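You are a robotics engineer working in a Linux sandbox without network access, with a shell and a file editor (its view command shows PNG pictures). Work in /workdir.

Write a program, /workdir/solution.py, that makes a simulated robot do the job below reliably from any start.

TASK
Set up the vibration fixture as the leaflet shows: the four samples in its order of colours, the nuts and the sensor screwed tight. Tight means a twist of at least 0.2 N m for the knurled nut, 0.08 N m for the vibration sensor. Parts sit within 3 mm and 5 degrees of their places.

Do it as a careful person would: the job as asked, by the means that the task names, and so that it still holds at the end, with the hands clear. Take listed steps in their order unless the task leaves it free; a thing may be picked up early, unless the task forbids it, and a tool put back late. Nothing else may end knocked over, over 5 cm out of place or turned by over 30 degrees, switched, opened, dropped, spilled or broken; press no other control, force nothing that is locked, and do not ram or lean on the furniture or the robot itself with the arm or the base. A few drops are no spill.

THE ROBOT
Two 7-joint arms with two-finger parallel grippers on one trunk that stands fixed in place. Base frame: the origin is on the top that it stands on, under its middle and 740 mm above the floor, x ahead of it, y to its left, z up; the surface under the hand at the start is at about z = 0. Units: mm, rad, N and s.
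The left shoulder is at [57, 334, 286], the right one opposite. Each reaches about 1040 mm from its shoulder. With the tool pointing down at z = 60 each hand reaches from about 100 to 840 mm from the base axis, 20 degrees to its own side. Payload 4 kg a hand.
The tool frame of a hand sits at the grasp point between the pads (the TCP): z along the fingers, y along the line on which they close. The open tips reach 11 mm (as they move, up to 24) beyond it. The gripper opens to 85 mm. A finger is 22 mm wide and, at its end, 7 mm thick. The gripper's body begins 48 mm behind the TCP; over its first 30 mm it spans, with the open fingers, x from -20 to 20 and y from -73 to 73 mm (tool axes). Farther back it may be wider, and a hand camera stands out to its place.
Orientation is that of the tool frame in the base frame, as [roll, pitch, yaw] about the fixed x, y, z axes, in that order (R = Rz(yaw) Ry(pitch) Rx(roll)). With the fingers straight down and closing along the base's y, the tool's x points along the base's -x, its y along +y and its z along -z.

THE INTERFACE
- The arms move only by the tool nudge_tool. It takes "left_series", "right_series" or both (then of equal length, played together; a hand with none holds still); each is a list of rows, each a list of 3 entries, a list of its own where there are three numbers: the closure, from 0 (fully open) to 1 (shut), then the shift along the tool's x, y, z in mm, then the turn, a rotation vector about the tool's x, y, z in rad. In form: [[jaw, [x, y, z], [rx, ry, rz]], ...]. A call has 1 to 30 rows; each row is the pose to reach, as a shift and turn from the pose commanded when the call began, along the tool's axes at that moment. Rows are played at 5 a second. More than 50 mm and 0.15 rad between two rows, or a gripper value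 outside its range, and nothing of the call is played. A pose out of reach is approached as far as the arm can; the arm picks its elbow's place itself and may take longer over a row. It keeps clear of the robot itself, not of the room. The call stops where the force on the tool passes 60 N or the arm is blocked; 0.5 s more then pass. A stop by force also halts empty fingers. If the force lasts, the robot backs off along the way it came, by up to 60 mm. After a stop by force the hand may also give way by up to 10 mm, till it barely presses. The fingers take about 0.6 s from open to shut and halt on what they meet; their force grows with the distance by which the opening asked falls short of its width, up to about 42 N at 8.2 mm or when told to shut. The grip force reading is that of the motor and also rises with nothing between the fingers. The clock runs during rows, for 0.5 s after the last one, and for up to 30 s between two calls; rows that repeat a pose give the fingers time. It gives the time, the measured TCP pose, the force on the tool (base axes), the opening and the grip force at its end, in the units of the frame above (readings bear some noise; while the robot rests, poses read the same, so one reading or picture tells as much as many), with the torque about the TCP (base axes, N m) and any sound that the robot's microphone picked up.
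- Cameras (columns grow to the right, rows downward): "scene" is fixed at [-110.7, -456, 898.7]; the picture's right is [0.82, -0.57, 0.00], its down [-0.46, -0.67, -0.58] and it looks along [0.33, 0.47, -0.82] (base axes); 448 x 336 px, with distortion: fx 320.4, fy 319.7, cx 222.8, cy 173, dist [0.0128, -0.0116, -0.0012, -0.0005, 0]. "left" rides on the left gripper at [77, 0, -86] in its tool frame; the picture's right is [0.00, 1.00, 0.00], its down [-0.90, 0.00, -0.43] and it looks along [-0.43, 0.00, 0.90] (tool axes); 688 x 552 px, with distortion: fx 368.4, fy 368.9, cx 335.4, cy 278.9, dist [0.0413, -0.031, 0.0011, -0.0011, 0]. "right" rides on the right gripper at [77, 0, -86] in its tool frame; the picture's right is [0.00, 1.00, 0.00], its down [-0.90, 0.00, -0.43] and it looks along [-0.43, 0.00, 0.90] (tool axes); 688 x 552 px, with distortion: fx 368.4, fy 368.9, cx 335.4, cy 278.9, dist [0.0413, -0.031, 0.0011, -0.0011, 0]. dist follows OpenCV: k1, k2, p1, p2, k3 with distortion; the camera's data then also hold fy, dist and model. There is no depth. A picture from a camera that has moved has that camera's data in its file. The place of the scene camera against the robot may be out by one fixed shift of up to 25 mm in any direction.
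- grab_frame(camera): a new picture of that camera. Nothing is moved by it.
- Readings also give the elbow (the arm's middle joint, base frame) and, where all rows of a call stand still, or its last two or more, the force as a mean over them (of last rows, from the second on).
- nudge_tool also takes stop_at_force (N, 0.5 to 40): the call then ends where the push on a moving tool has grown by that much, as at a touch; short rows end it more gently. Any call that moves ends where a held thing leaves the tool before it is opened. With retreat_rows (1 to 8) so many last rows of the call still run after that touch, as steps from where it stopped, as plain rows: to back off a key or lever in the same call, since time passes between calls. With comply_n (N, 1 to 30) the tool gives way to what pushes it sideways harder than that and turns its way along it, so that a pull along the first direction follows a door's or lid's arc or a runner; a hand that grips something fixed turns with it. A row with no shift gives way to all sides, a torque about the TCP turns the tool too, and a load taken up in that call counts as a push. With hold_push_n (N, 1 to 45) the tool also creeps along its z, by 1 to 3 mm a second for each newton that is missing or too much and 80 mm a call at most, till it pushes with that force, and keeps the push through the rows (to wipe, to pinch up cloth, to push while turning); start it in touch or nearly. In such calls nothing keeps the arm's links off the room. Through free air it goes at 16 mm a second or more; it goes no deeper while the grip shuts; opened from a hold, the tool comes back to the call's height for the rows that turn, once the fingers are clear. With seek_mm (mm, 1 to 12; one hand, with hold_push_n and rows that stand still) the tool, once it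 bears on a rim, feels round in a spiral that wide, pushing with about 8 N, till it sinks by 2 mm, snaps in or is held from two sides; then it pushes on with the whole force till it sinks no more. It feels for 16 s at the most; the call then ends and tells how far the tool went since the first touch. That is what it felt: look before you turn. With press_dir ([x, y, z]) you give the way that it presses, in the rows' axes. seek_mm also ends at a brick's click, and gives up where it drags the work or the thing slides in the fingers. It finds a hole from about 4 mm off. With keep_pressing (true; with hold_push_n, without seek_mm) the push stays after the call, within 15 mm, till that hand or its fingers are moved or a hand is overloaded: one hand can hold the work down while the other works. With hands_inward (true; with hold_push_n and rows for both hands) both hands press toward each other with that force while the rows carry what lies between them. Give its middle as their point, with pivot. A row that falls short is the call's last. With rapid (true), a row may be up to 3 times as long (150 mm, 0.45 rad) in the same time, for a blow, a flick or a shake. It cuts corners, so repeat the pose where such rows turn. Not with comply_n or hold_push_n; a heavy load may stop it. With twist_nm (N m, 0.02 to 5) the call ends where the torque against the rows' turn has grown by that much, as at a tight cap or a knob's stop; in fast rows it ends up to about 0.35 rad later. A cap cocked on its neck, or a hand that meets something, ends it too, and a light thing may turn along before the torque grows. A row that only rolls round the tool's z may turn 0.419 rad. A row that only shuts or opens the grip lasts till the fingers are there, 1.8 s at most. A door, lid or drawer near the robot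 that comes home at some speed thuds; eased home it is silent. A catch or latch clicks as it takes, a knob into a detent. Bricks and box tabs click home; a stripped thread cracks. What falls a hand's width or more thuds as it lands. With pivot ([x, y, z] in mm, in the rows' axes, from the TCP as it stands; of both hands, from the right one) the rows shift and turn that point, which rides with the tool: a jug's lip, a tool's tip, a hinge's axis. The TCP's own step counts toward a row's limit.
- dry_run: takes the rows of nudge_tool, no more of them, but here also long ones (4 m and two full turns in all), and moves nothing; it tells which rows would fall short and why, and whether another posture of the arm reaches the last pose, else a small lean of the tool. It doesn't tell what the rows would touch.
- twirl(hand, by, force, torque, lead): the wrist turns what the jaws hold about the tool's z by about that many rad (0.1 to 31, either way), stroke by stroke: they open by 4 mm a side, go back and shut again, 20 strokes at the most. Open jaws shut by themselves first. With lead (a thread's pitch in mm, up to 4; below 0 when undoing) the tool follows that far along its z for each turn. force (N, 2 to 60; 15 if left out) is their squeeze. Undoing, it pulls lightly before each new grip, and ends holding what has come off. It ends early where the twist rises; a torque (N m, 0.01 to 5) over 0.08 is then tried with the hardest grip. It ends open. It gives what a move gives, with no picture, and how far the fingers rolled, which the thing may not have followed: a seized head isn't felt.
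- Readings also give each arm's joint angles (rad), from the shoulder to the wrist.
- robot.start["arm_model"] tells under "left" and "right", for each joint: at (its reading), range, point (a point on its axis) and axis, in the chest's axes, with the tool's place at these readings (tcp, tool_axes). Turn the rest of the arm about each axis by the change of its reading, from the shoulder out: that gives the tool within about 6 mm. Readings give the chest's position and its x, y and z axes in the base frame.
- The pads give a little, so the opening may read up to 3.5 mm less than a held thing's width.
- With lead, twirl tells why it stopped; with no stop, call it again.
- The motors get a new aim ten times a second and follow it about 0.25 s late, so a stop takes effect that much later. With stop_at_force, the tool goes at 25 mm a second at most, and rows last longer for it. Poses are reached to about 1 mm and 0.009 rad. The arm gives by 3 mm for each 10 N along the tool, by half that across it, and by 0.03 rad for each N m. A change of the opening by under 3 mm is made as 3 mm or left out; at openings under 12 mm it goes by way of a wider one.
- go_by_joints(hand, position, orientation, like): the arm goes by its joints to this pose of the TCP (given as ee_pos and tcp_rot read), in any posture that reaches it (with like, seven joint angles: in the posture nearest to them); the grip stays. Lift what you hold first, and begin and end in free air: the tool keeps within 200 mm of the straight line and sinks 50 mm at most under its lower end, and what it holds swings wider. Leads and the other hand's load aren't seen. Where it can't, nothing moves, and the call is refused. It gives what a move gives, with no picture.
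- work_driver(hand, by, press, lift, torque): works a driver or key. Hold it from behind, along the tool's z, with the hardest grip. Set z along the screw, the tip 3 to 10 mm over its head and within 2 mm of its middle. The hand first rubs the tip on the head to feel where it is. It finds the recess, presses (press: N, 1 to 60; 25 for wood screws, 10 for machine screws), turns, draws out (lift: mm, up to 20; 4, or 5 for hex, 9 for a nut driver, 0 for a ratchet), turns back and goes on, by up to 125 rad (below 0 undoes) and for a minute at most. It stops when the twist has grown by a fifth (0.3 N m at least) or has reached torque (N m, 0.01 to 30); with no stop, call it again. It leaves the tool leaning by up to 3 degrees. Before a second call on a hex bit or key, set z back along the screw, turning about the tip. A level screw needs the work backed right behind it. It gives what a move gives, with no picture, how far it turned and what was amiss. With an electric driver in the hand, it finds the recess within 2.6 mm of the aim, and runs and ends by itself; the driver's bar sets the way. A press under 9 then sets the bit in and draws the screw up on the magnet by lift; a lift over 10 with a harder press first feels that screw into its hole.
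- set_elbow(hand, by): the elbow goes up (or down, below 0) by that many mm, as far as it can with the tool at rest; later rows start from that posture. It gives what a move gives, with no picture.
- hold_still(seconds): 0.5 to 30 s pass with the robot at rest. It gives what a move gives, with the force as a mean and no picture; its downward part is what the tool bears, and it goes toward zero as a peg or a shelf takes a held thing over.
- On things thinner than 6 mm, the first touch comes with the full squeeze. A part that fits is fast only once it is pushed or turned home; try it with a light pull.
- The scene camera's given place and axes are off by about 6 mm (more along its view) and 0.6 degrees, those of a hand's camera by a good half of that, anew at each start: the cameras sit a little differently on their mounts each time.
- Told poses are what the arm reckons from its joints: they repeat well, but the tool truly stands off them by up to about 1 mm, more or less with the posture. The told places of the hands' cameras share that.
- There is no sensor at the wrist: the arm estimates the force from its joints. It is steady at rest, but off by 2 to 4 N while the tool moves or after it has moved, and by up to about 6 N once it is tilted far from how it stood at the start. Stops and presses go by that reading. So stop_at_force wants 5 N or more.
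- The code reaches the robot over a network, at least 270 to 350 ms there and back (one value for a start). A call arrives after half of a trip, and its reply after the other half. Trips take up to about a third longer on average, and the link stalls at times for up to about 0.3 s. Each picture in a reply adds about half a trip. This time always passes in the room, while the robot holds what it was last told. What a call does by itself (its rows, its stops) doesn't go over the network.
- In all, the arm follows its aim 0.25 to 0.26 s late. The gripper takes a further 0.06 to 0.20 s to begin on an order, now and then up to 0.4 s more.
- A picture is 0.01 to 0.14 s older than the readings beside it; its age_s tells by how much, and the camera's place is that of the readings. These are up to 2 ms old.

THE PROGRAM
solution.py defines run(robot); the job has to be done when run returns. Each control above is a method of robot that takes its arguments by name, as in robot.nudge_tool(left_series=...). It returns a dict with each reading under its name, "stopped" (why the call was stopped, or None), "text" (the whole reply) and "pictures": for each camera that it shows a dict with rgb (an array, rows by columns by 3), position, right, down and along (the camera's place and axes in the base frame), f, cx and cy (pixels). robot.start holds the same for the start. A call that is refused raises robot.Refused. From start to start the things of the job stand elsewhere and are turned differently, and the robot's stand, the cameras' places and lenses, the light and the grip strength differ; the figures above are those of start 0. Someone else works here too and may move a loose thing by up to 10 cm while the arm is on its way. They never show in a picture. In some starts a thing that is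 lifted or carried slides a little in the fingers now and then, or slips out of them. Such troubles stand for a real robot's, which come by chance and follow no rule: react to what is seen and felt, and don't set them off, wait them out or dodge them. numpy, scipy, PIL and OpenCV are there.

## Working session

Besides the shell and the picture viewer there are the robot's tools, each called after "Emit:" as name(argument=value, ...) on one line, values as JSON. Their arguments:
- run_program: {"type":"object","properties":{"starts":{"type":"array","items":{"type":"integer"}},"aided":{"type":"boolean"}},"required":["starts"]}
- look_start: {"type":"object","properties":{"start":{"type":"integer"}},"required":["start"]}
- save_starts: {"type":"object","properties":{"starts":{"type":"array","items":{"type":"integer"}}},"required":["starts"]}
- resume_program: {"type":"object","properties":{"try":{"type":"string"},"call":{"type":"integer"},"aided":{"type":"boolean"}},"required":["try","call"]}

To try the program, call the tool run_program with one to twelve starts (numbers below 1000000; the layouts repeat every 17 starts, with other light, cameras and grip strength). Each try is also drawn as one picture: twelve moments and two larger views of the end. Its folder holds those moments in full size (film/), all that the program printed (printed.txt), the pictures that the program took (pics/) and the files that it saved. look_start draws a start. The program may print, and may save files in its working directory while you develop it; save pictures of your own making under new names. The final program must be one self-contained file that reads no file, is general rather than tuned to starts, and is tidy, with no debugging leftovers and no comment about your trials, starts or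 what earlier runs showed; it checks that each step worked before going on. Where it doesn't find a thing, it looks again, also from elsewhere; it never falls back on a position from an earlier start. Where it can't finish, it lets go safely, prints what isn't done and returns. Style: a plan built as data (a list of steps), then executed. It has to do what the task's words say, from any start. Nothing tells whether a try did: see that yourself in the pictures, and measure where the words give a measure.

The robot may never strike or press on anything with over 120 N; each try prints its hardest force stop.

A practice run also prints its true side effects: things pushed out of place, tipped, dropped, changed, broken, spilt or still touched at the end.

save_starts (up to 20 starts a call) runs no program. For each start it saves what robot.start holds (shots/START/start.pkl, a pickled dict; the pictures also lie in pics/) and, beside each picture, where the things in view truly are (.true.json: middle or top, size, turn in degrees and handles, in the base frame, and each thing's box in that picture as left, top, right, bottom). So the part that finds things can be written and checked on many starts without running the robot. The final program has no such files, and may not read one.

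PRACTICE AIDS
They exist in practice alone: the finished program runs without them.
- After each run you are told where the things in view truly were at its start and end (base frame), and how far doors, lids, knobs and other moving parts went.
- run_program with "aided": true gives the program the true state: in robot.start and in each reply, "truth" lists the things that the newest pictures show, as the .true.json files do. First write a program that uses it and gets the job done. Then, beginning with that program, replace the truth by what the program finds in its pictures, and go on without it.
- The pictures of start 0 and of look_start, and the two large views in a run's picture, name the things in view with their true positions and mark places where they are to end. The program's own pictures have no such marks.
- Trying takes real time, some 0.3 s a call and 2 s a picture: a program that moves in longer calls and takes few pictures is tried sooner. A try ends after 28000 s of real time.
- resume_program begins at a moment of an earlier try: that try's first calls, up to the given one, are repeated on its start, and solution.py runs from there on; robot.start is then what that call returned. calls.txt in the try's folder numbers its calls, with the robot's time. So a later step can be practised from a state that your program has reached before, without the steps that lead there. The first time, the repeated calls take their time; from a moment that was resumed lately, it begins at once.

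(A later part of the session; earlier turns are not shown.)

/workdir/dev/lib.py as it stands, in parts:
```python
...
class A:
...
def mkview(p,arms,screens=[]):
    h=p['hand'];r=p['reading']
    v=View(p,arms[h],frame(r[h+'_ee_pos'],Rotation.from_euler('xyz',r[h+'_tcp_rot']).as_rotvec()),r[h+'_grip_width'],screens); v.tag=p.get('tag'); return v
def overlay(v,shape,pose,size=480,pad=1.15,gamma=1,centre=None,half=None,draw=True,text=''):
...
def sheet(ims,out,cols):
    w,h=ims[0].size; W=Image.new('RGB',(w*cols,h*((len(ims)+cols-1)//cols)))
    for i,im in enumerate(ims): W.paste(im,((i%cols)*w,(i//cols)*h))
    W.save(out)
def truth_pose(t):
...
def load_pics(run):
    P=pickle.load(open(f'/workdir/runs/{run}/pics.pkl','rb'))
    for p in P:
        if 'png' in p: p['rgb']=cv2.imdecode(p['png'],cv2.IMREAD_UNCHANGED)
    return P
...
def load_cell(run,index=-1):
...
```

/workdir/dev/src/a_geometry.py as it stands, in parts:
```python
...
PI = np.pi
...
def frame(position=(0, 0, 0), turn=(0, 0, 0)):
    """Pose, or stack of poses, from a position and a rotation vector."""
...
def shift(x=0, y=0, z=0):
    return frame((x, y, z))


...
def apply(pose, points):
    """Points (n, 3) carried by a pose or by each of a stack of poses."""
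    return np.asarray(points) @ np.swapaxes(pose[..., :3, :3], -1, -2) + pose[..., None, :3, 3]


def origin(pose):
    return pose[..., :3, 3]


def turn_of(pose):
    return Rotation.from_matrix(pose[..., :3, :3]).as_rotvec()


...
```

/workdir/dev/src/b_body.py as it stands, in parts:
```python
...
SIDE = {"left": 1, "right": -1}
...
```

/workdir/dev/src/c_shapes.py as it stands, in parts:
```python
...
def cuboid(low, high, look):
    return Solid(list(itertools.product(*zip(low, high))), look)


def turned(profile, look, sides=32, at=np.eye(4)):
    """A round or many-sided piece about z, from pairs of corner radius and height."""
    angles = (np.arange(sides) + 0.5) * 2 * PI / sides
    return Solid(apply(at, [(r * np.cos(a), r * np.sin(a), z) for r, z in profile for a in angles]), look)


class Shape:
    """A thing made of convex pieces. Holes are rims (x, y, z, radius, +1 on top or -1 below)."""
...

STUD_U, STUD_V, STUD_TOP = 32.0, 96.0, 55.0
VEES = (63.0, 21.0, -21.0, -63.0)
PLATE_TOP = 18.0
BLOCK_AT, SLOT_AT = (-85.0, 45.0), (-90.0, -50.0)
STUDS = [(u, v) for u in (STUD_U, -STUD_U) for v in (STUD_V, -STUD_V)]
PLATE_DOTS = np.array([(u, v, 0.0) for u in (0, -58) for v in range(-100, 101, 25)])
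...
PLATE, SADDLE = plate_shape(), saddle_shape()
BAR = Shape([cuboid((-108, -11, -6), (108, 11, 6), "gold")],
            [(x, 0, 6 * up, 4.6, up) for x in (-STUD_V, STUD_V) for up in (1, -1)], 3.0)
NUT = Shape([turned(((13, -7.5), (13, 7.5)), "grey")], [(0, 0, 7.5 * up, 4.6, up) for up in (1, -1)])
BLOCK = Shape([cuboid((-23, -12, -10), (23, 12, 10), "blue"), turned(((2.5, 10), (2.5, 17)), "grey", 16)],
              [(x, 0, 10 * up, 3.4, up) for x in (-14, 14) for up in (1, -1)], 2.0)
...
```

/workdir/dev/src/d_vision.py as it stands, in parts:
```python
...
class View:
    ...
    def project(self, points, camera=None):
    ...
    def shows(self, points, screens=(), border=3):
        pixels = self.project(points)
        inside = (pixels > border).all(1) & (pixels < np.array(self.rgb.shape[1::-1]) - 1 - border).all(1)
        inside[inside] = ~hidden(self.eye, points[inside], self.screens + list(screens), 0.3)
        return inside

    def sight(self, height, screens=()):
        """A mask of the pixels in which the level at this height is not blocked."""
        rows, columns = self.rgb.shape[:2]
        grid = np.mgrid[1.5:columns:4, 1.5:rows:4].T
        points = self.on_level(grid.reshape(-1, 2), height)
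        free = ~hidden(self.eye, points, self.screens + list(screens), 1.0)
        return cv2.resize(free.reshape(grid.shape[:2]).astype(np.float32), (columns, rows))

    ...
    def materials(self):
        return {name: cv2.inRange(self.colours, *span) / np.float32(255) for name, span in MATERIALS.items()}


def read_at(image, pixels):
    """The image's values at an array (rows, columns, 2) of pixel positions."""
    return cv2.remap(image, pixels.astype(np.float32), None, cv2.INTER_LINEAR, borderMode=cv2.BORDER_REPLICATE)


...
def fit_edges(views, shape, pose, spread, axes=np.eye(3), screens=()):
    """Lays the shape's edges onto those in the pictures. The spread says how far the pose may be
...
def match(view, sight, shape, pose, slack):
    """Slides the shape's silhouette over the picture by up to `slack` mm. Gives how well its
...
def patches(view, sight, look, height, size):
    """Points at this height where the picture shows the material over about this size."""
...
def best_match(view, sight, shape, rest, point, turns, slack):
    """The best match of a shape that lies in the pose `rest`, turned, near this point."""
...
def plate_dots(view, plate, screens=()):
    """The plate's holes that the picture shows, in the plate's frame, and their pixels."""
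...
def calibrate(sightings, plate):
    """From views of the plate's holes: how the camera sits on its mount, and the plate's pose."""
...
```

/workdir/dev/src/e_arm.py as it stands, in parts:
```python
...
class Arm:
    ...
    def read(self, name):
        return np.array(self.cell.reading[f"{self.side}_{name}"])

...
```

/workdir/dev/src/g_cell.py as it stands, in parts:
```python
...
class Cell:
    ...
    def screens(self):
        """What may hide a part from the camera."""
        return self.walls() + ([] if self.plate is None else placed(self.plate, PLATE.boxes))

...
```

```bash
cd /workdir && cat dev/tab.py dev/ev_spot.py dev/mont.py; python3 -c "
import json
for t in json.load(open('shots/0/pics/000_scene.true.json'))['things']: print(t)
"; ls shots runs/004_start10 runs/004_start10/pics | head -80
```

```text
import json,pickle,glob
for s in range(17):
    st=pickle.load(open(f'shots/{s}/start.pkl','rb'))
    seen={}
    for c in ['scene','left','right']:
        for t in json.load(open(f'shots/{s}/pics/000_{c}.true.json'))['things']:
            seen[(t['name'],tuple(t['centre']))]=t
    print('start',s,st['left_ee_pos'],st['right_ee_pos'], st['pictures']['scene']['position'])
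    for k,t in sorted(seen.items()):
        print('   ',t['name'],t['centre'],t['size'],t['yaw'],t['tilt'],{k:v for k,v in t.items() if k not in('name','centre','size','yaw','tilt','box','foot_top_z')})
exec(open('dev/lib.py').read())
NAMES={'vee saddle':'saddle','clamp bar':'bar','knurled nut':'nut','sensor block':'block','lot tag':'tag','vibration sensor':'sensor'}
def nm(t): return NAMES.get(t['name'],t['name'].replace('mated pair','sample'))
for d in sorted(f for a in sys.argv[1:] for f in glob.glob(f'runs/{a}*/cell.pkl')):
    c,V=load_cell(d.split('/')[1]); out=[]
    if len(V)<8: continue
    DEBUG[:]=[None]; t=time.time(); c.spot(V); t=time.time()-t
    def err(name,xy): return min([norm(np.array(u['centre'][:2])-xy) for u in c.truth if nm(u)==name]+[999])
    E=[(p.name,round(err(p.name,origin(p.pose)[:2]),1)) if p.pose is not None else (p.name,None) for p in c.parts]
    print(d[9:16],f'{t:.0f}s',[e for e in E if e[1] is None or e[1]>(5 if e[0]=='sensor' else 2.5)])
    sure=lambda r:(r[2].mean()+r[3])/2
    T=sorted([r for r in DEBUG[1:] if err(r[0],r[1])<6],key=sure); F=sorted([r for r in DEBUG[1:] if err(r[0],r[1])>=6],key=lambda r:-sure(r))
    print('   weakest true',T[:2]); print('   strongest false',F[:3])
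import sys
from PIL import Image, ImageDraw
def mont(files,out,cols=3,rot=True,scale=1.0):
    ims=[Image.open(f).convert('RGB') for f in files]
    w=int(688*scale);h=int(552*scale)
    W=Image.new('RGB',(w*cols,h*((len(ims)+cols-1)//cols)))
    for i,(f,im) in enumerate(zip(files,ims)):
        if rot and 'scene' not in f: im=im.rotate(180)
        im=im.resize((w,h),Image.LANCZOS)
        ImageDraw.Draw(im).text((4,4),f.split('/')[-1],fill=(255,0,255))
        W.paste(im,((i%cols)*w,(i//cols)*h))
    W.save(out)
if __name__=='__main__':
    import argparse
    a=argparse.ArgumentParser();a.add_argument('files',nargs='+');a.add_argument('-o',default='dev/m.png');a.add_argument('-c',type=int,default=3);a.add_argument('-s',type=float,default=1.0);a.add_argument('-n',action='store_true')
    a=a.parse_args();mont(a.files,a.o,a.c,not a.n,a.s)
{'name': 'vee saddle', 'centre': [334.0, 217.0, 10.0], 'size': [216.0, 22.0, 20.0], 'yaw': -11.0, 'tilt': 0, 'foot_top_z': [0.0, 20.0], 'box': [183, 126, 239, 151]}
{'name': 'clamp bar', 'centre': [255.0, 345.0, 6.0], 'size': [216.0, 22.0, 12.0], 'yaw': -175.0, 'tilt': 0, 'foot_top_z': [0.0, 12.0], 'box': [150, 111, 200, 142]}
{'name': 'vee saddle', 'centre': [341.0, 291.0, 10.0], 'size': [216.0, 22.0, 20.0], 'yaw': -179.0, 'tilt': 0, 'foot_top_z': [0.0, 20.0], 'box': [177, 111, 226, 141]}
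{'name': 'clamp bar', 'centre': [261.0, 453.0, 6.0], 'size': [216.0, 22.0, 12.0], 'yaw': 21.0, 'tilt': 0, 'foot_top_z': [0.0, 12.0], 'box': [143, 93, 183, 128]}
{'name': 'red mated pair', 'centre': [502.0, -163.0, 13.0], 'size': [27.0, 114.0, 27.0], 'yaw': -161.0, 'tilt': 0, 'foot_top_z': [0.0, 27.0], 'box': [300, 176, 309, 181]}
{'name': 'blue mated pair', 'centre': [392.0, -77.0, 13.0], 'size': [27.0, 114.0, 27.0], 'yaw': -78.0, 'tilt': 0, 'foot_top_z': [0.0, 27.0], 'box': [263, 173, 285, 195]}
{'name': 'white mated pair', 'centre': [378.0, -377.0, 13.0], 'size': [27.0, 114.0, 27.0], 'yaw': 162.0, 'tilt': 0, 'foot_top_z': [0.0, 27.0], 'box': [326, 239, 348, 275]}
{'name': 'green mated pair', 'centre': [212.0, -388.0, 13.0], 'size': [27.0, 114.0, 27.0], 'yaw': -180.0, 'tilt': 0, 'foot_top_z': [0.0, 27.0], 'box': [285, 278, 313, 312]}
{'name': 'sensor block', 'centre': [367.0, -256.0, 14.0], 'size': [46.0, 24.0, 27.0], 'yaw': 75.0, 'tilt': 0, 'foot_top_z': [0.0, 27.0]}
{'name': 'lot tag', 'centre': [294.0, -258.0, 31.0], 'size': [50.0, 3.0, 45.0], 'yaw': -103.0, 'tilt': 0, 'foot_top_z': [8.0, 53.0]}
{'name': 'knurled nut', 'centre': [434.0, 33.0, 8.0], 'size': [26.0, 26.0, 15.0], 'yaw': 129.0, 'tilt': 0, 'foot_top_z': [0.0, 15.0], 'box': [259, 154, 267, 161]}
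{'name': 'knurled nut', 'centre': [166.0, -154.0, 8.0], 'size': [26.0, 26.0, 15.0], 'yaw': 117.0, 'tilt': 0, 'foot_top_z': [0.0, 15.0], 'box': [229, 232, 238, 241]}
{'name': 'knurled nut', 'centre': [154.0, 19.0, 8.0], 'size': [26.0, 26.0, 15.0], 'yaw': -65.0, 'tilt': 0, 'foot_top_z': [0.0, 15.0], 'box': [195, 195, 204, 202]}
{'name': 'knurled nut', 'centre': [259.0, -116.0, 8.0], 'size': [26.0, 26.0, 15.0], 'yaw': 171.0, 'tilt': 0, 'foot_top_z': [0.0, 15.0], 'box': [246, 208, 254, 216]}
{'name': 'vibration sensor', 'centre': [394.0, -151.0, 9.0], 'size': [19.0, 22.0, 33.0], 'yaw': 163.0, 'tilt': 92, 'foot_top_z': [-1.0, 19.0]}
{'name': 'leaflet', 'centre': [583.0, 151.0, 133.0], 'size': [420.0, 193.0, 265.0], 'yaw': -92.0, 'tilt': 0, 'foot_top_z': [0.0, 265.0], 'box': [224, 30, 329, 169]}
runs/004_start10:
calls.txt
film
film.png
pics
pics.pkl
printed.txt
solution.py

runs/004_start10/pics:
000_left.json
000_left.png
000_right.json
000_right.png
000_scene.json
000_scene.png
002_left.json
002_left.png
007_left.json
007_left.png
009_left.json
009_left.png
012_left.json
012_left.png
014_left.json
014_left.png
017_left.json
017_left.png
019_left.json
019_left.png
022_left.json
022_left.png
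024_left.json
024_left.png
027_left.json
027_left.png
029_left.json
029_left.png
032_left.json
032_left.png
034_left.json
034_left.png
037_left.json
037_left.png
039_left.json
039_left.png
044_right.json
044_right.png
049_right.json
049_right.png
052_right.json
052_right.png
054_right.json
054_right.png
057_right.json
057_right.png
059_right.json
059_right.png
062_right.json
062_right.png
064_right.json
064_right.png
066_right.json
066_right.png
069_right.json
069_right.png
071_right.json
071_right.png
074_right.json
074_right.png
076_right.json
076_right.png
079_right.json
079_right.png
081_right.json
081_right.png
084_right.json
084_right.png
086_right.json
086_right.png
```

View /workdir/start0/pics/000_scene.png

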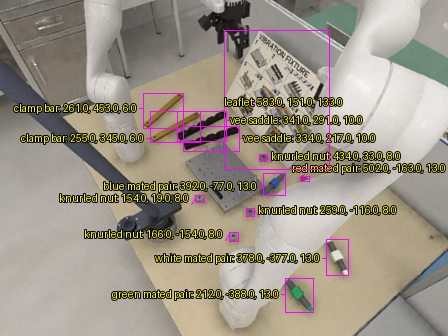

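```bash
cd /workdir && python3 dev/mont.py $(ls runs/004_start10/pics/*.png | sed -n 4,39p) -o dev/m1.png -c 6 -s 0.45 && python3 dev/mont.py $(ls runs/006_start10/pics/*.png | sed -n 4,39p) -o dev/m2.png -c 6 -s 0.45
```

```text
(no output)
```

View /workdir/dev/m1.png

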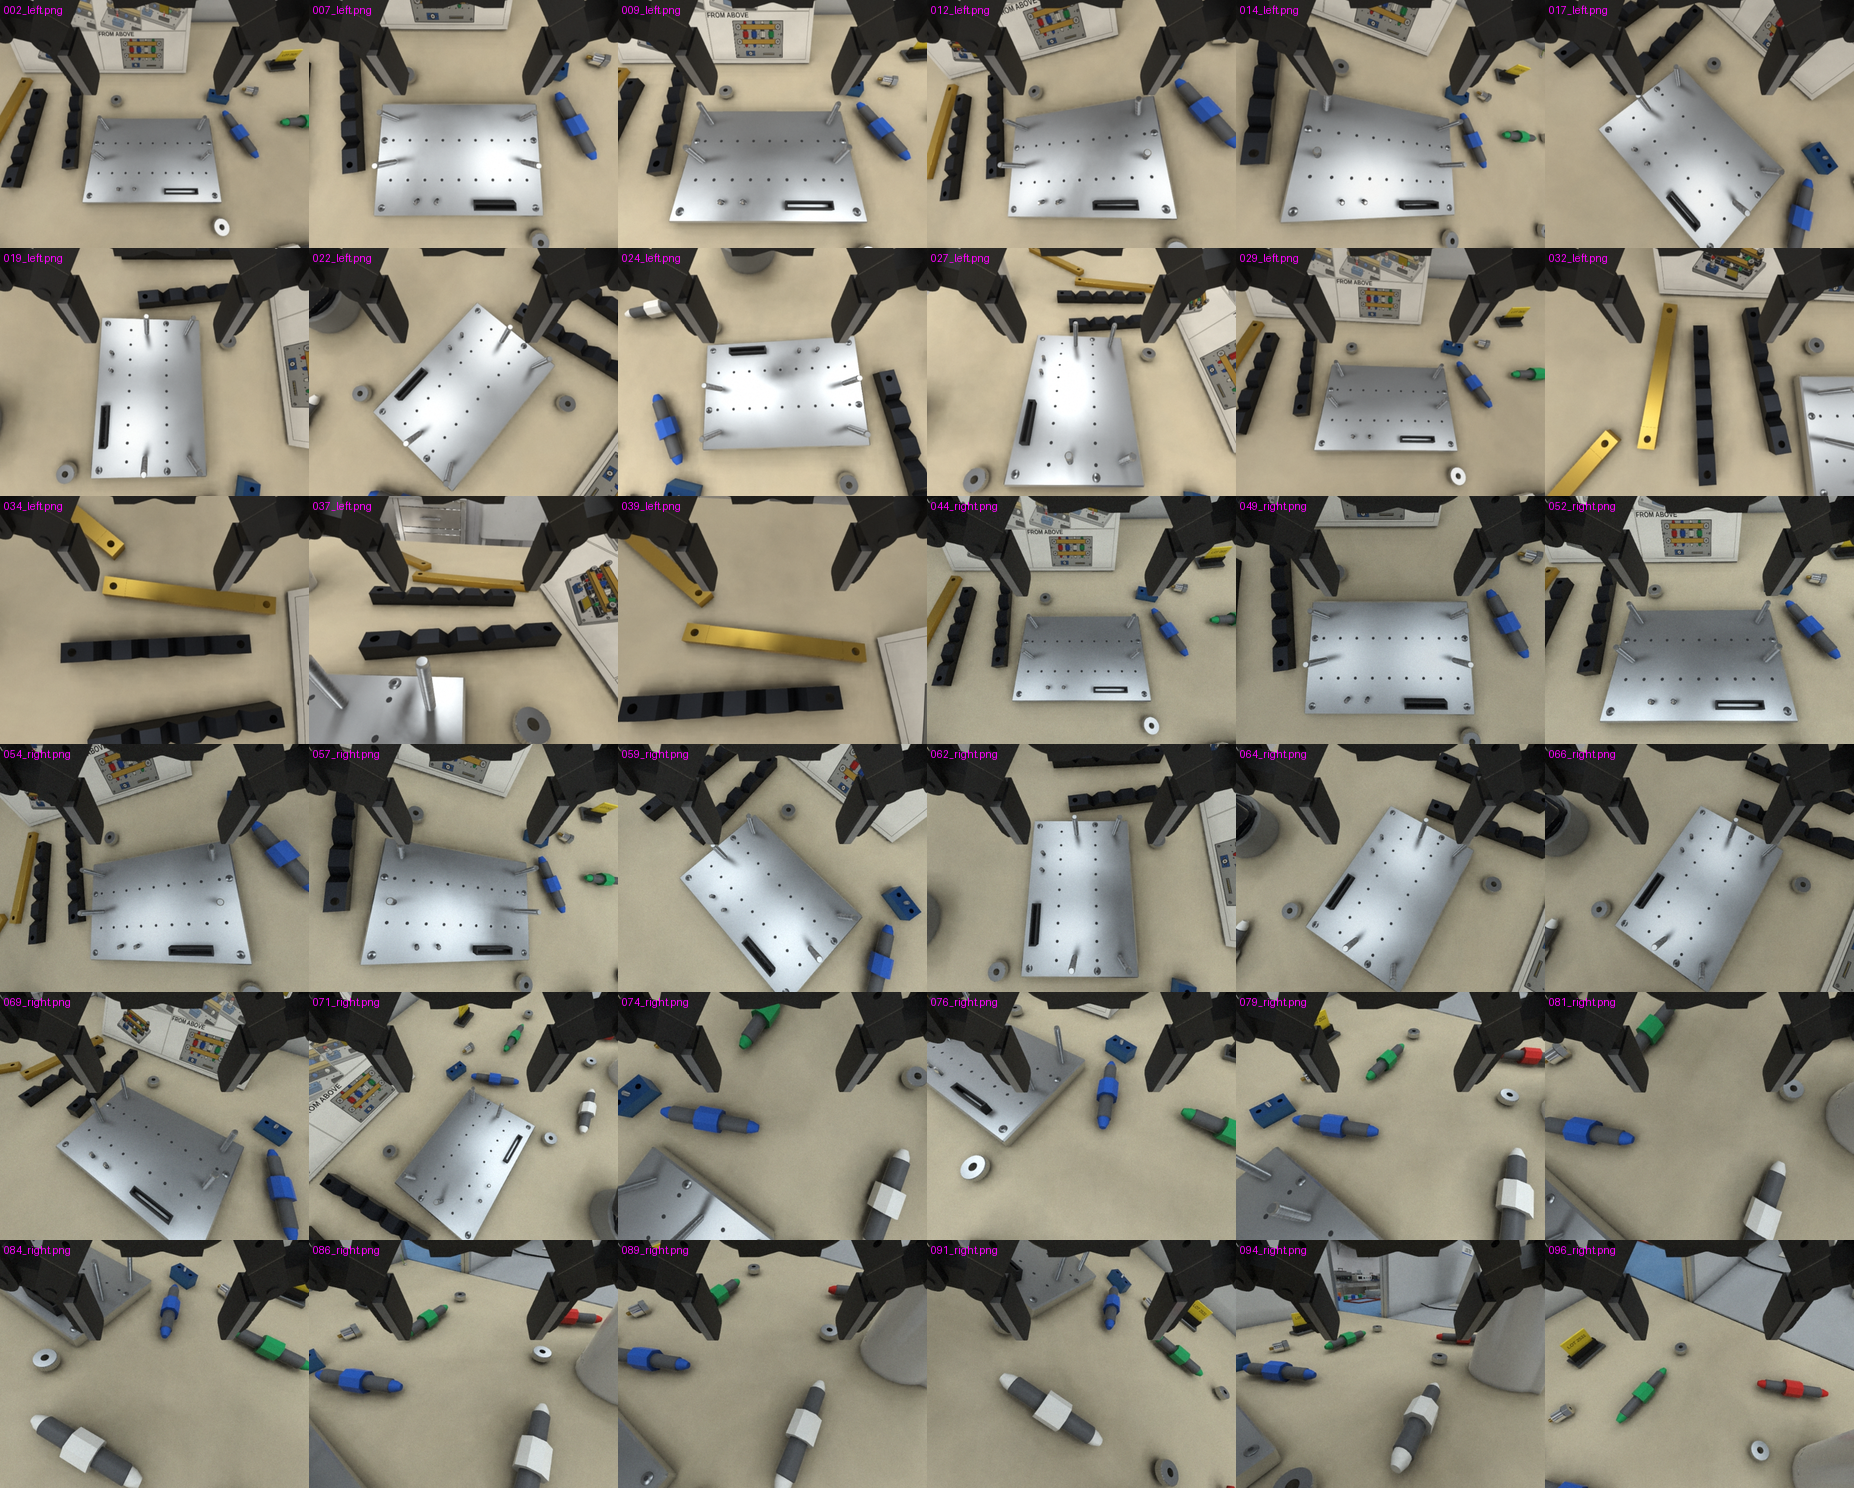

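View /workdir/dev/m2.png

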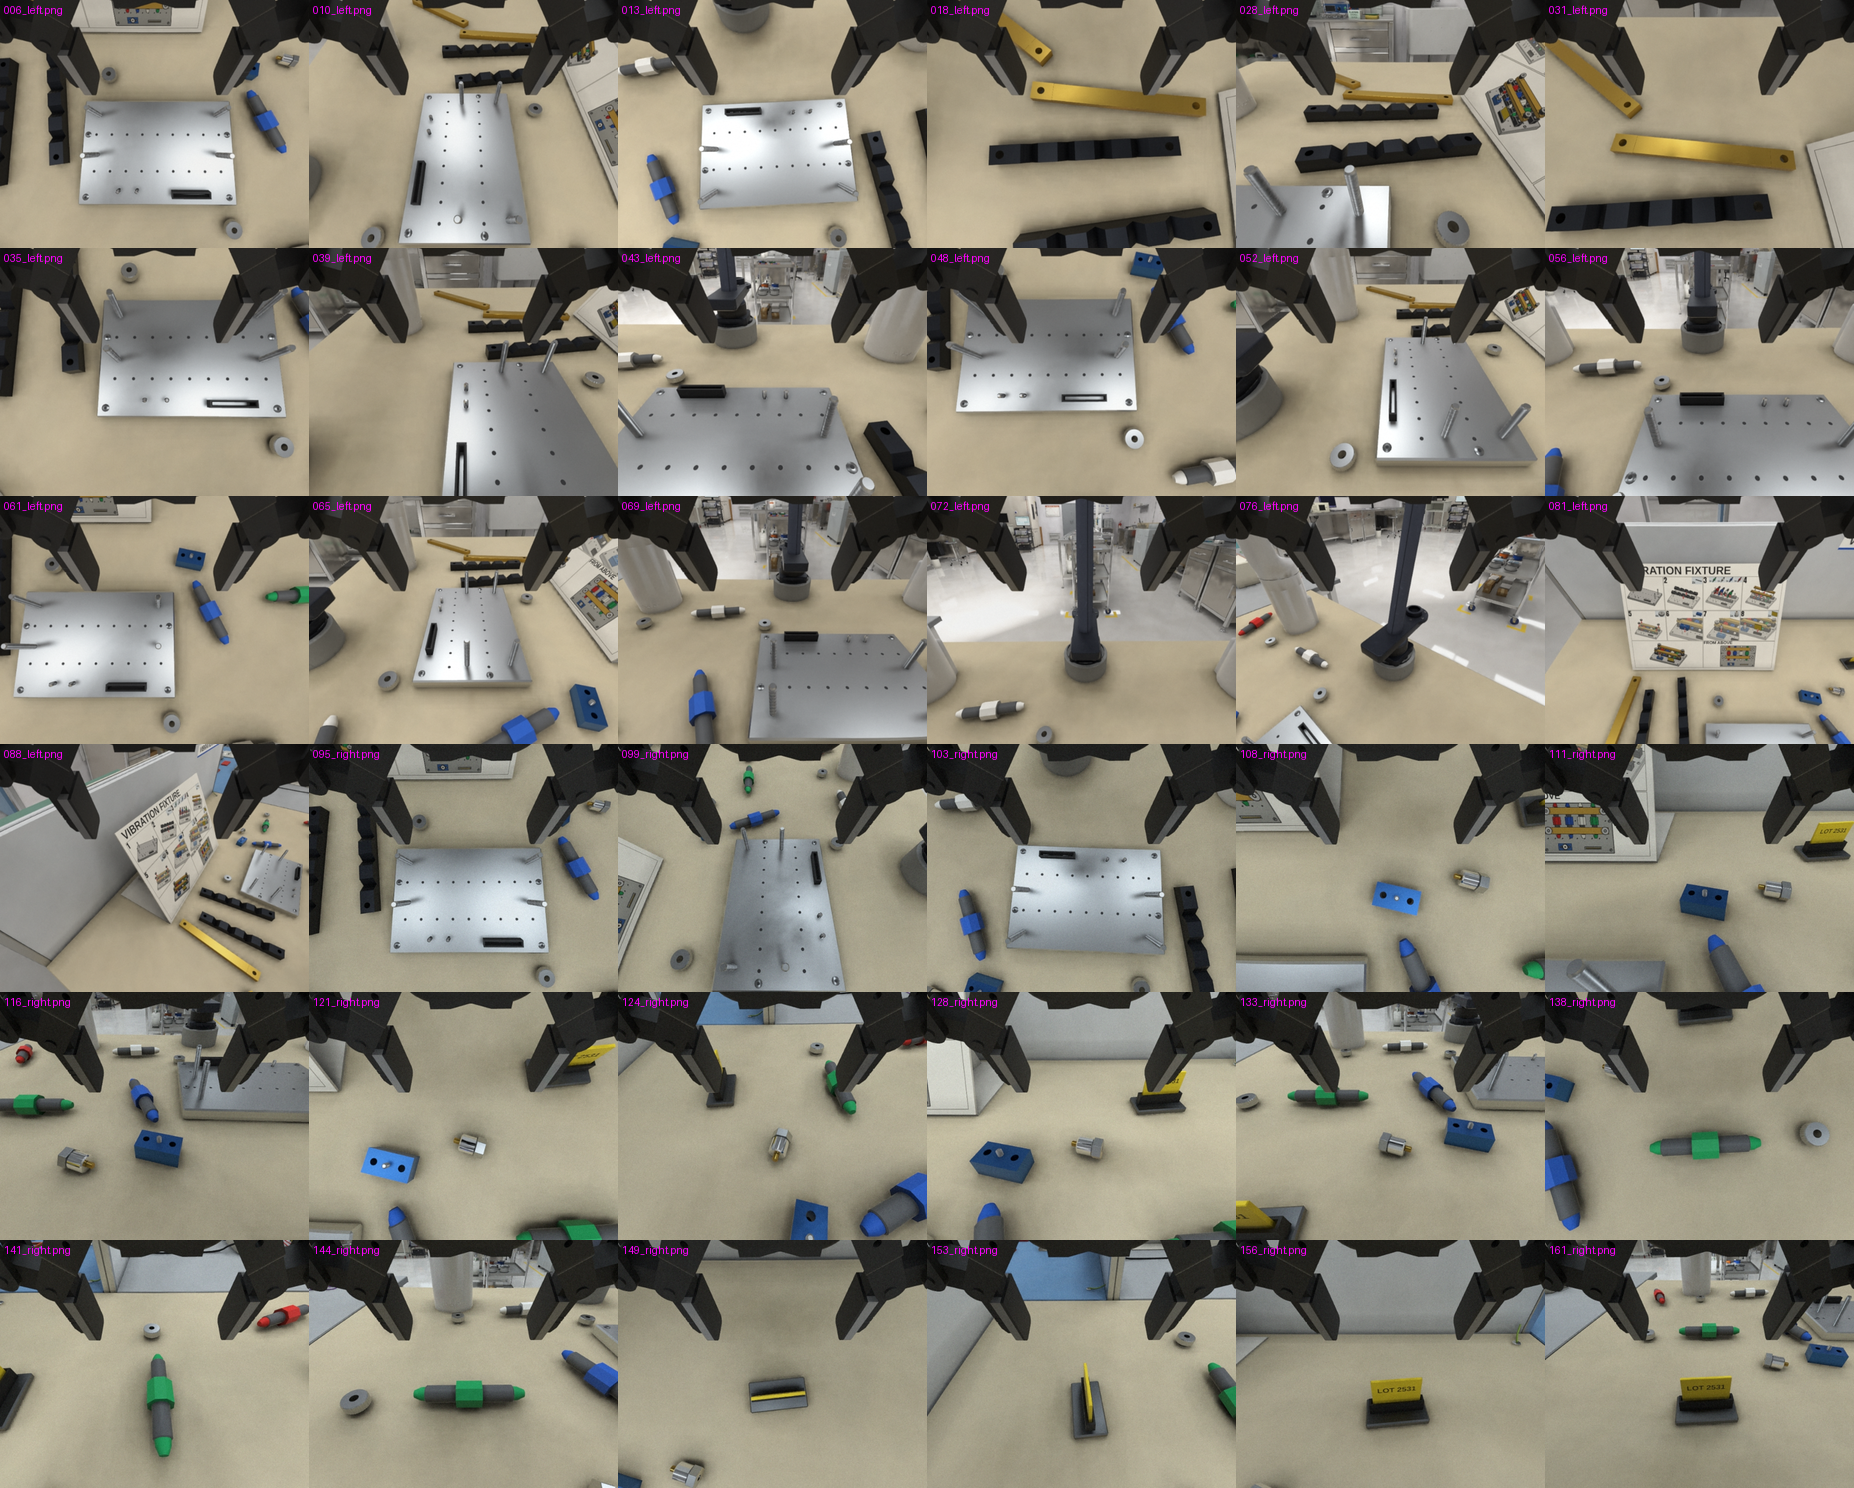

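```bash
cd /workdir && cat > dev/t.py <<'EOF'
exec(open('dev/lib.py').read())
for run in ('004_start10','006_start10'):
  P=load_pics(run)
  for h in SIDE:
    arms={h:A(h)}
    V=[mkview(p,arms) for p in P if p['hand']==h]
    plate=None
    for v in V[:3]:
        s=v.sight(18)
        for pt in patches(v,s,'grey',18,110):
            if 100<pt[0]<520 and abs(pt[1])<350:
                sc,pose=best_match(v,s,PLATE,shift(z=18),pt,np.arange(-6,7)/5,90)
                pose,su=fit_edges([v],PLATE,pose,(5,5,0,0,0,.04))
                if sc>.7 and su>.5: plate=pose
        if plate is not None: break
    for it in range(2):
        S=[]
        for v in V:
            if v.shows(apply(plate,PLATE_DOTS)).sum()<10: continue
            pts,px=plate_dots(v,fit_edges([v],PLATE,plate,(3,3,2,0,0,.015))[0])
            if len(pts)>=10: S.append((v,pts,px))
        arms[h].mount,plate,err=calibrate(S,plate)
    print(run,h,len(S),origin(plate),np.degrees(turn_of(plate)),origin(arms[h].mount),np.degrees(turn_of(arms[h].mount)),err)
    # per-view exact pose from dots
    W=[]
    for v,pts,px in S:
        cam=v.camera
        f=lambda x:np.r_[(v.project(apply(plate,pts),cam@frame(x[:3],x[3:]/200))-px).ravel()/.3,x/1.0]
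        x=least_squares(f,np.zeros(6),loss='soft_l1').x
        v.told=cam@frame(x[:3],x[3:]/200)@inv(v.arm.mount); W.append(v)
    pin=Shape([turned(((3,0),(3,12)),'grey',16)],spacing=1.0)
    for vv in (31,59):
        p,su=fit_edges(W,pin,plate@shift(-85,vv),(2,2,1,0,0,0)); print(' pin',origin(inv(plate)@p),su)
    slot=Shape([cuboid((-4.8,-28.7,0),(4.8,28.7,15),'black')],spacing=1.5)
    p,su=fit_edges(W,slot,plate@shift(-90,-50),(2,2,1,0,0,0.01)); print(' slot',origin(inv(plate)@p),su)
    stud=Shape([turned(((4,0),(4,53.5),(3.2,55)),'grey',16)],spacing=1.5)
    for u,vv in STUDS:
        p,su=fit_edges(W,stud,plate@shift(u,vv),(1,1,1,0,0,0)); print(' stud',origin(inv(plate)@p),su)
    if run[2]=='6' and h=='left':
        ims=[overlay(v,PLATE,plate,size=600,centre=apply(plate,[(-87,0,5)])[0],half=130,draw=d) for v in W[3:9] for d in (False,)]
        sheet(ims,'dev/m1.png',3)
EOF
OMP_NUM_THREADS=1 timeout 500 python3 dev/t.py
```

```text
004_start10 left 11 [299.03  50.12  18.37] [0.06 0.1  0.02] [-1.58  0.11 -1.74] [-0.22  0.11  0.03] 0.12483696502053476
 pin [-86.08  31.    -0.13] 0.8859315589353612
 pin [-86.03  59.    -0.04] 0.9070208728652751
 slot [-90.13 -49.95  -0.85] 0.9646464646464646
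 stud [31.76 96.07 -0.97] 0.7860422405876951
 stud [ 31.8  -95.87  -1.03] 0.75
 stud [-32.13  96.03  -0.72] 0.8949730700179533
 stud [-32.02 -95.91  -0.88] 0.8755477651183172
004_start10 right 11 [299.28  50.25  18.  ] [ 0.05  0.06 -0.17] [ 1.18  3.64 -0.98] [-0.15  0.3   0.28] 0.10098966362880901
 pin [-86.02  30.96  -0.28] 0.9656488549618321
 pin [-86.    58.99  -0.12] 0.9543726235741445
 slot [-89.99 -49.99  -0.3 ] 0.9627473806752037
 stud [31.94 96.19 -1.08] 0.7437686939182453
 stud [ 31.86 -95.94  -1.15] 0.7716049382716049
 stud [-32.06  96.03  -0.79] 0.8818181818181818
 stud [-32.01 -95.96  -0.86] 0.874561403508772
006_start10 left 12 [299.1   49.88  18.94] [ 0.06  0.05 -0.07] [-1.29  0.6  -2.08] [-0.15  0.03  0.11] 0.16578690087001746
 pin [-86.06  31.12   0.11] 0.8493870402802102
 pin [-86.03  59.04   0.17] 0.8245614035087719
 slot [-90.04 -49.95  -0.38] 0.9810235767682576
 stud [31.82 96.09 -0.99] 0.8276762402088773
 stud [ 31.87 -96.02  -1.26] 0.7294117647058823
 stud [-32.12  96.01  -0.55] 0.8896734333627537
 stud [-32.06 -95.97  -0.93] 0.7783251231527094
006_start10 right 4 [299.11  50.38  18.4 ] [-0.    0.    0.07] [-0.04  4.4  -1.14] [0.01 0.58 0.1 ] 0.09877158322586865
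 pin [-86.08  31.05  -0.25] 0.916083916083916
 pin [-86.05  59.11  -0.15] 0.93717277486911
 slot [-90.03 -49.97  -0.49] 0.937394247038917
 stud [32.61 97.18 -1.32] 0.6121794871794872
 stud [ 31.76 -95.92  -0.67] 0.8557457212713936
 stud [-32.02  96.06  -1.01] 0.9198717948717948
 stud [-31.97 -96.02  -0.81] 0.9680589680589681
```

```bash
cd /workdir && sed -i 's/BLOCK_AT, SLOT_AT = (-85.0, 45.0)/BLOCK_AT, SLOT_AT = (-86.0, 45.0)/; s/STUD_TOP = 32.0, 96.0, 55.0/STUD_TOP = 32.0, 96.0, 54.0/' dev/src/c_shapes.py && cat > dev/t.py <<'EOF'
exec(open('dev/lib.py').read())
ims=[]
for run in ('008_start21','008_start25','008_start22','007_start17','008_start33'):
    c,V=load_cell(run); row=[];n=0
    for name,cnt in(('knurled nut',7),('vibration sensor',3)):
      L=[]
      for t in c.truth:
        if t['name']!=name: continue
        sh,pose=truth_pose(t)
        vs=sorted([v for v in V if v.shows(apply(pose,sh.skin),c.screens()).all()],key=lambda v:norm(v.eye-origin(pose)))
        L+=[(v,sh,pose) for v in vs[:2 if cnt==7 else 3]]
      L=(L*5)[:cnt]
      for v,sh,pose in L:
        pose,su=fit_edges([v],sh,pose,(2,2,0,0,0,.05))
        sc=match(v,v.sight(10),sh,pose,2)[0]
        a=overlay(v,sh,pose,size=160,pad=1.8,draw=False,text=f'{sc:.2f} {su:.2f} {norm(v.eye-origin(pose)):.0f}')
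        rgb=v.rgb; col=v.colours
        v.rgb=np.uint8(np.clip(np.dstack((128+col[...,1]*400,128+col[...,0]*100,255*v.materials['grey'])),0,255))
        b=overlay(v,sh,pose,size=160,pad=1.8,draw=True); v.rgb=rgb
        row.append((a,b))
    ims+=[a for a,b in row]+[b for a,b in row]
sheet(ims,'dev/m1.png',10)
EOF
OMP_NUM_THREADS=1 timeout 500 python3 dev/t.py
```

```text
(no output)
```

View /workdir/dev/m1.png

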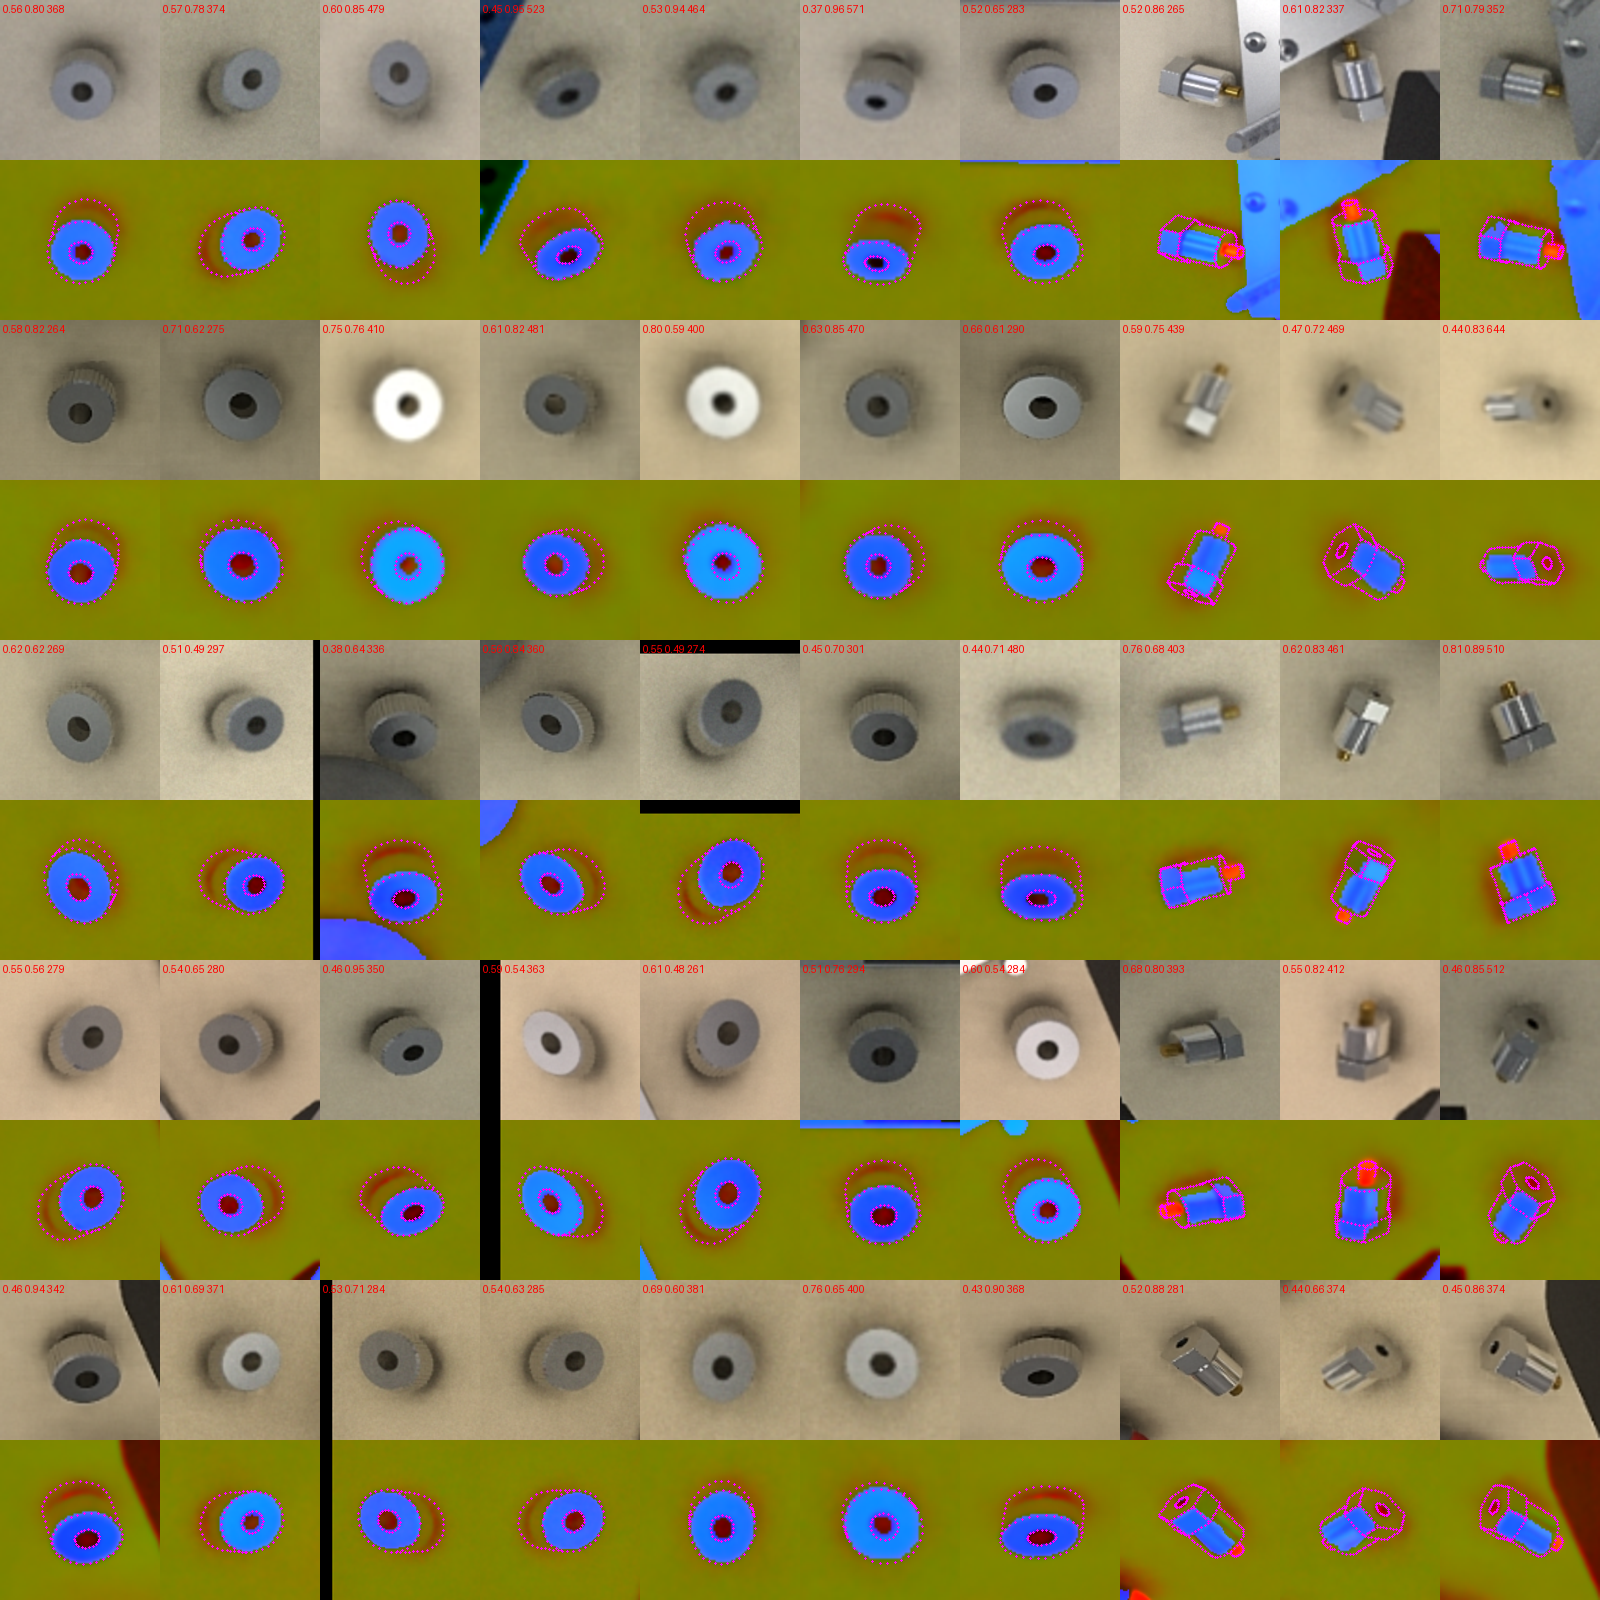

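```bash
cd /workdir && cat > dev/t.py <<'EOF'
exec(open('dev/lib.py').read())
def radial(v,c,lo,hi):
    for it in range(3):
        a=np.arange(72)*PI/36; r=np.arange(lo,hi,.05)
        P=c+np.stack((np.cos(a)[:,None]*r,np.sin(a)[:,None]*r,0*a[:,None]*r),-1)
        t=read_at(v.tones,v.project(P)); t=cv2.GaussianBlur(t,(15,1),3); ch=np.gradient(t,axis=1); g=np.sqrt(ch.mean(-1)**2+4*ch.var(-1))
        R=r[g.argmax(1)]; M=np.c_[np.cos(a),np.sin(a),a*0+1]
        x=least_squares(lambda x:M@x-R,[0,0,np.median(R)],loss='cauchy',f_scale=.2).x
        c=c+(x[0],x[1],0)
    return c,x[2]
out={}
for run in ('008_start21','008_start25','008_start22','007_start17','008_start33','008_start18','008_start24'):
    c,V=load_cell(run)
    for t in c.truth:
        if t['name'] not in('knurled nut','clamp bar','vee saddle','sensor block'): continue
        sh,pose=truth_pose(t)
        for v in V:
            if norm(v.eye-origin(pose))<400 and v.shows(apply(pose,sh.skin),c.screens()).all():
                p,su=fit_edges([v],sh,pose,(2,2,0,0,0,.02))
                if sh is NUT:
                    out.setdefault('nut hole',[]).append(radial(v,apply(p,[(0,0,7.5)])[0],2.5,6.5)[1]); out.setdefault('nut rim',[]).append(radial(v,apply(p,[(0,0,7.5)])[0],10,15)[1])
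                else:
                    x,z={id(BAR):(96,6),id(SADDLE):(96,10),id(BLOCK):(14,10)}[id(sh)]
                    h=[radial(v,apply(p,[(s*x,0,z)])[0],2,6.5) for s in(1,-1)]
                    out.setdefault(t['name']+' hole',[]).extend([h[0][1],h[1][1]]); out.setdefault(t['name']+' span',[]).append(norm(h[0][0]-h[1][0]))
for k,x in out.items(): print(k,len(x),np.percentile(x,(10,50,90)))
EOF
OMP_NUM_THREADS=1 timeout 500 python3 dev/t.py
```

```text
vee saddle hole 16 [4.09 4.3  4.48]
vee saddle span 8 [190.18 191.54 192.57]
nut hole 98 [3.81 4.03 4.21]
nut rim 98 [11.94 12.17 12.62]
sensor block hole 34 [2.68 3.08 3.35]
sensor block span 17 [27.85 27.99 28.12]
clamp bar hole 2 [4.02 4.02 4.03]
clamp bar span 1 [192.91 192.91 192.91]
```

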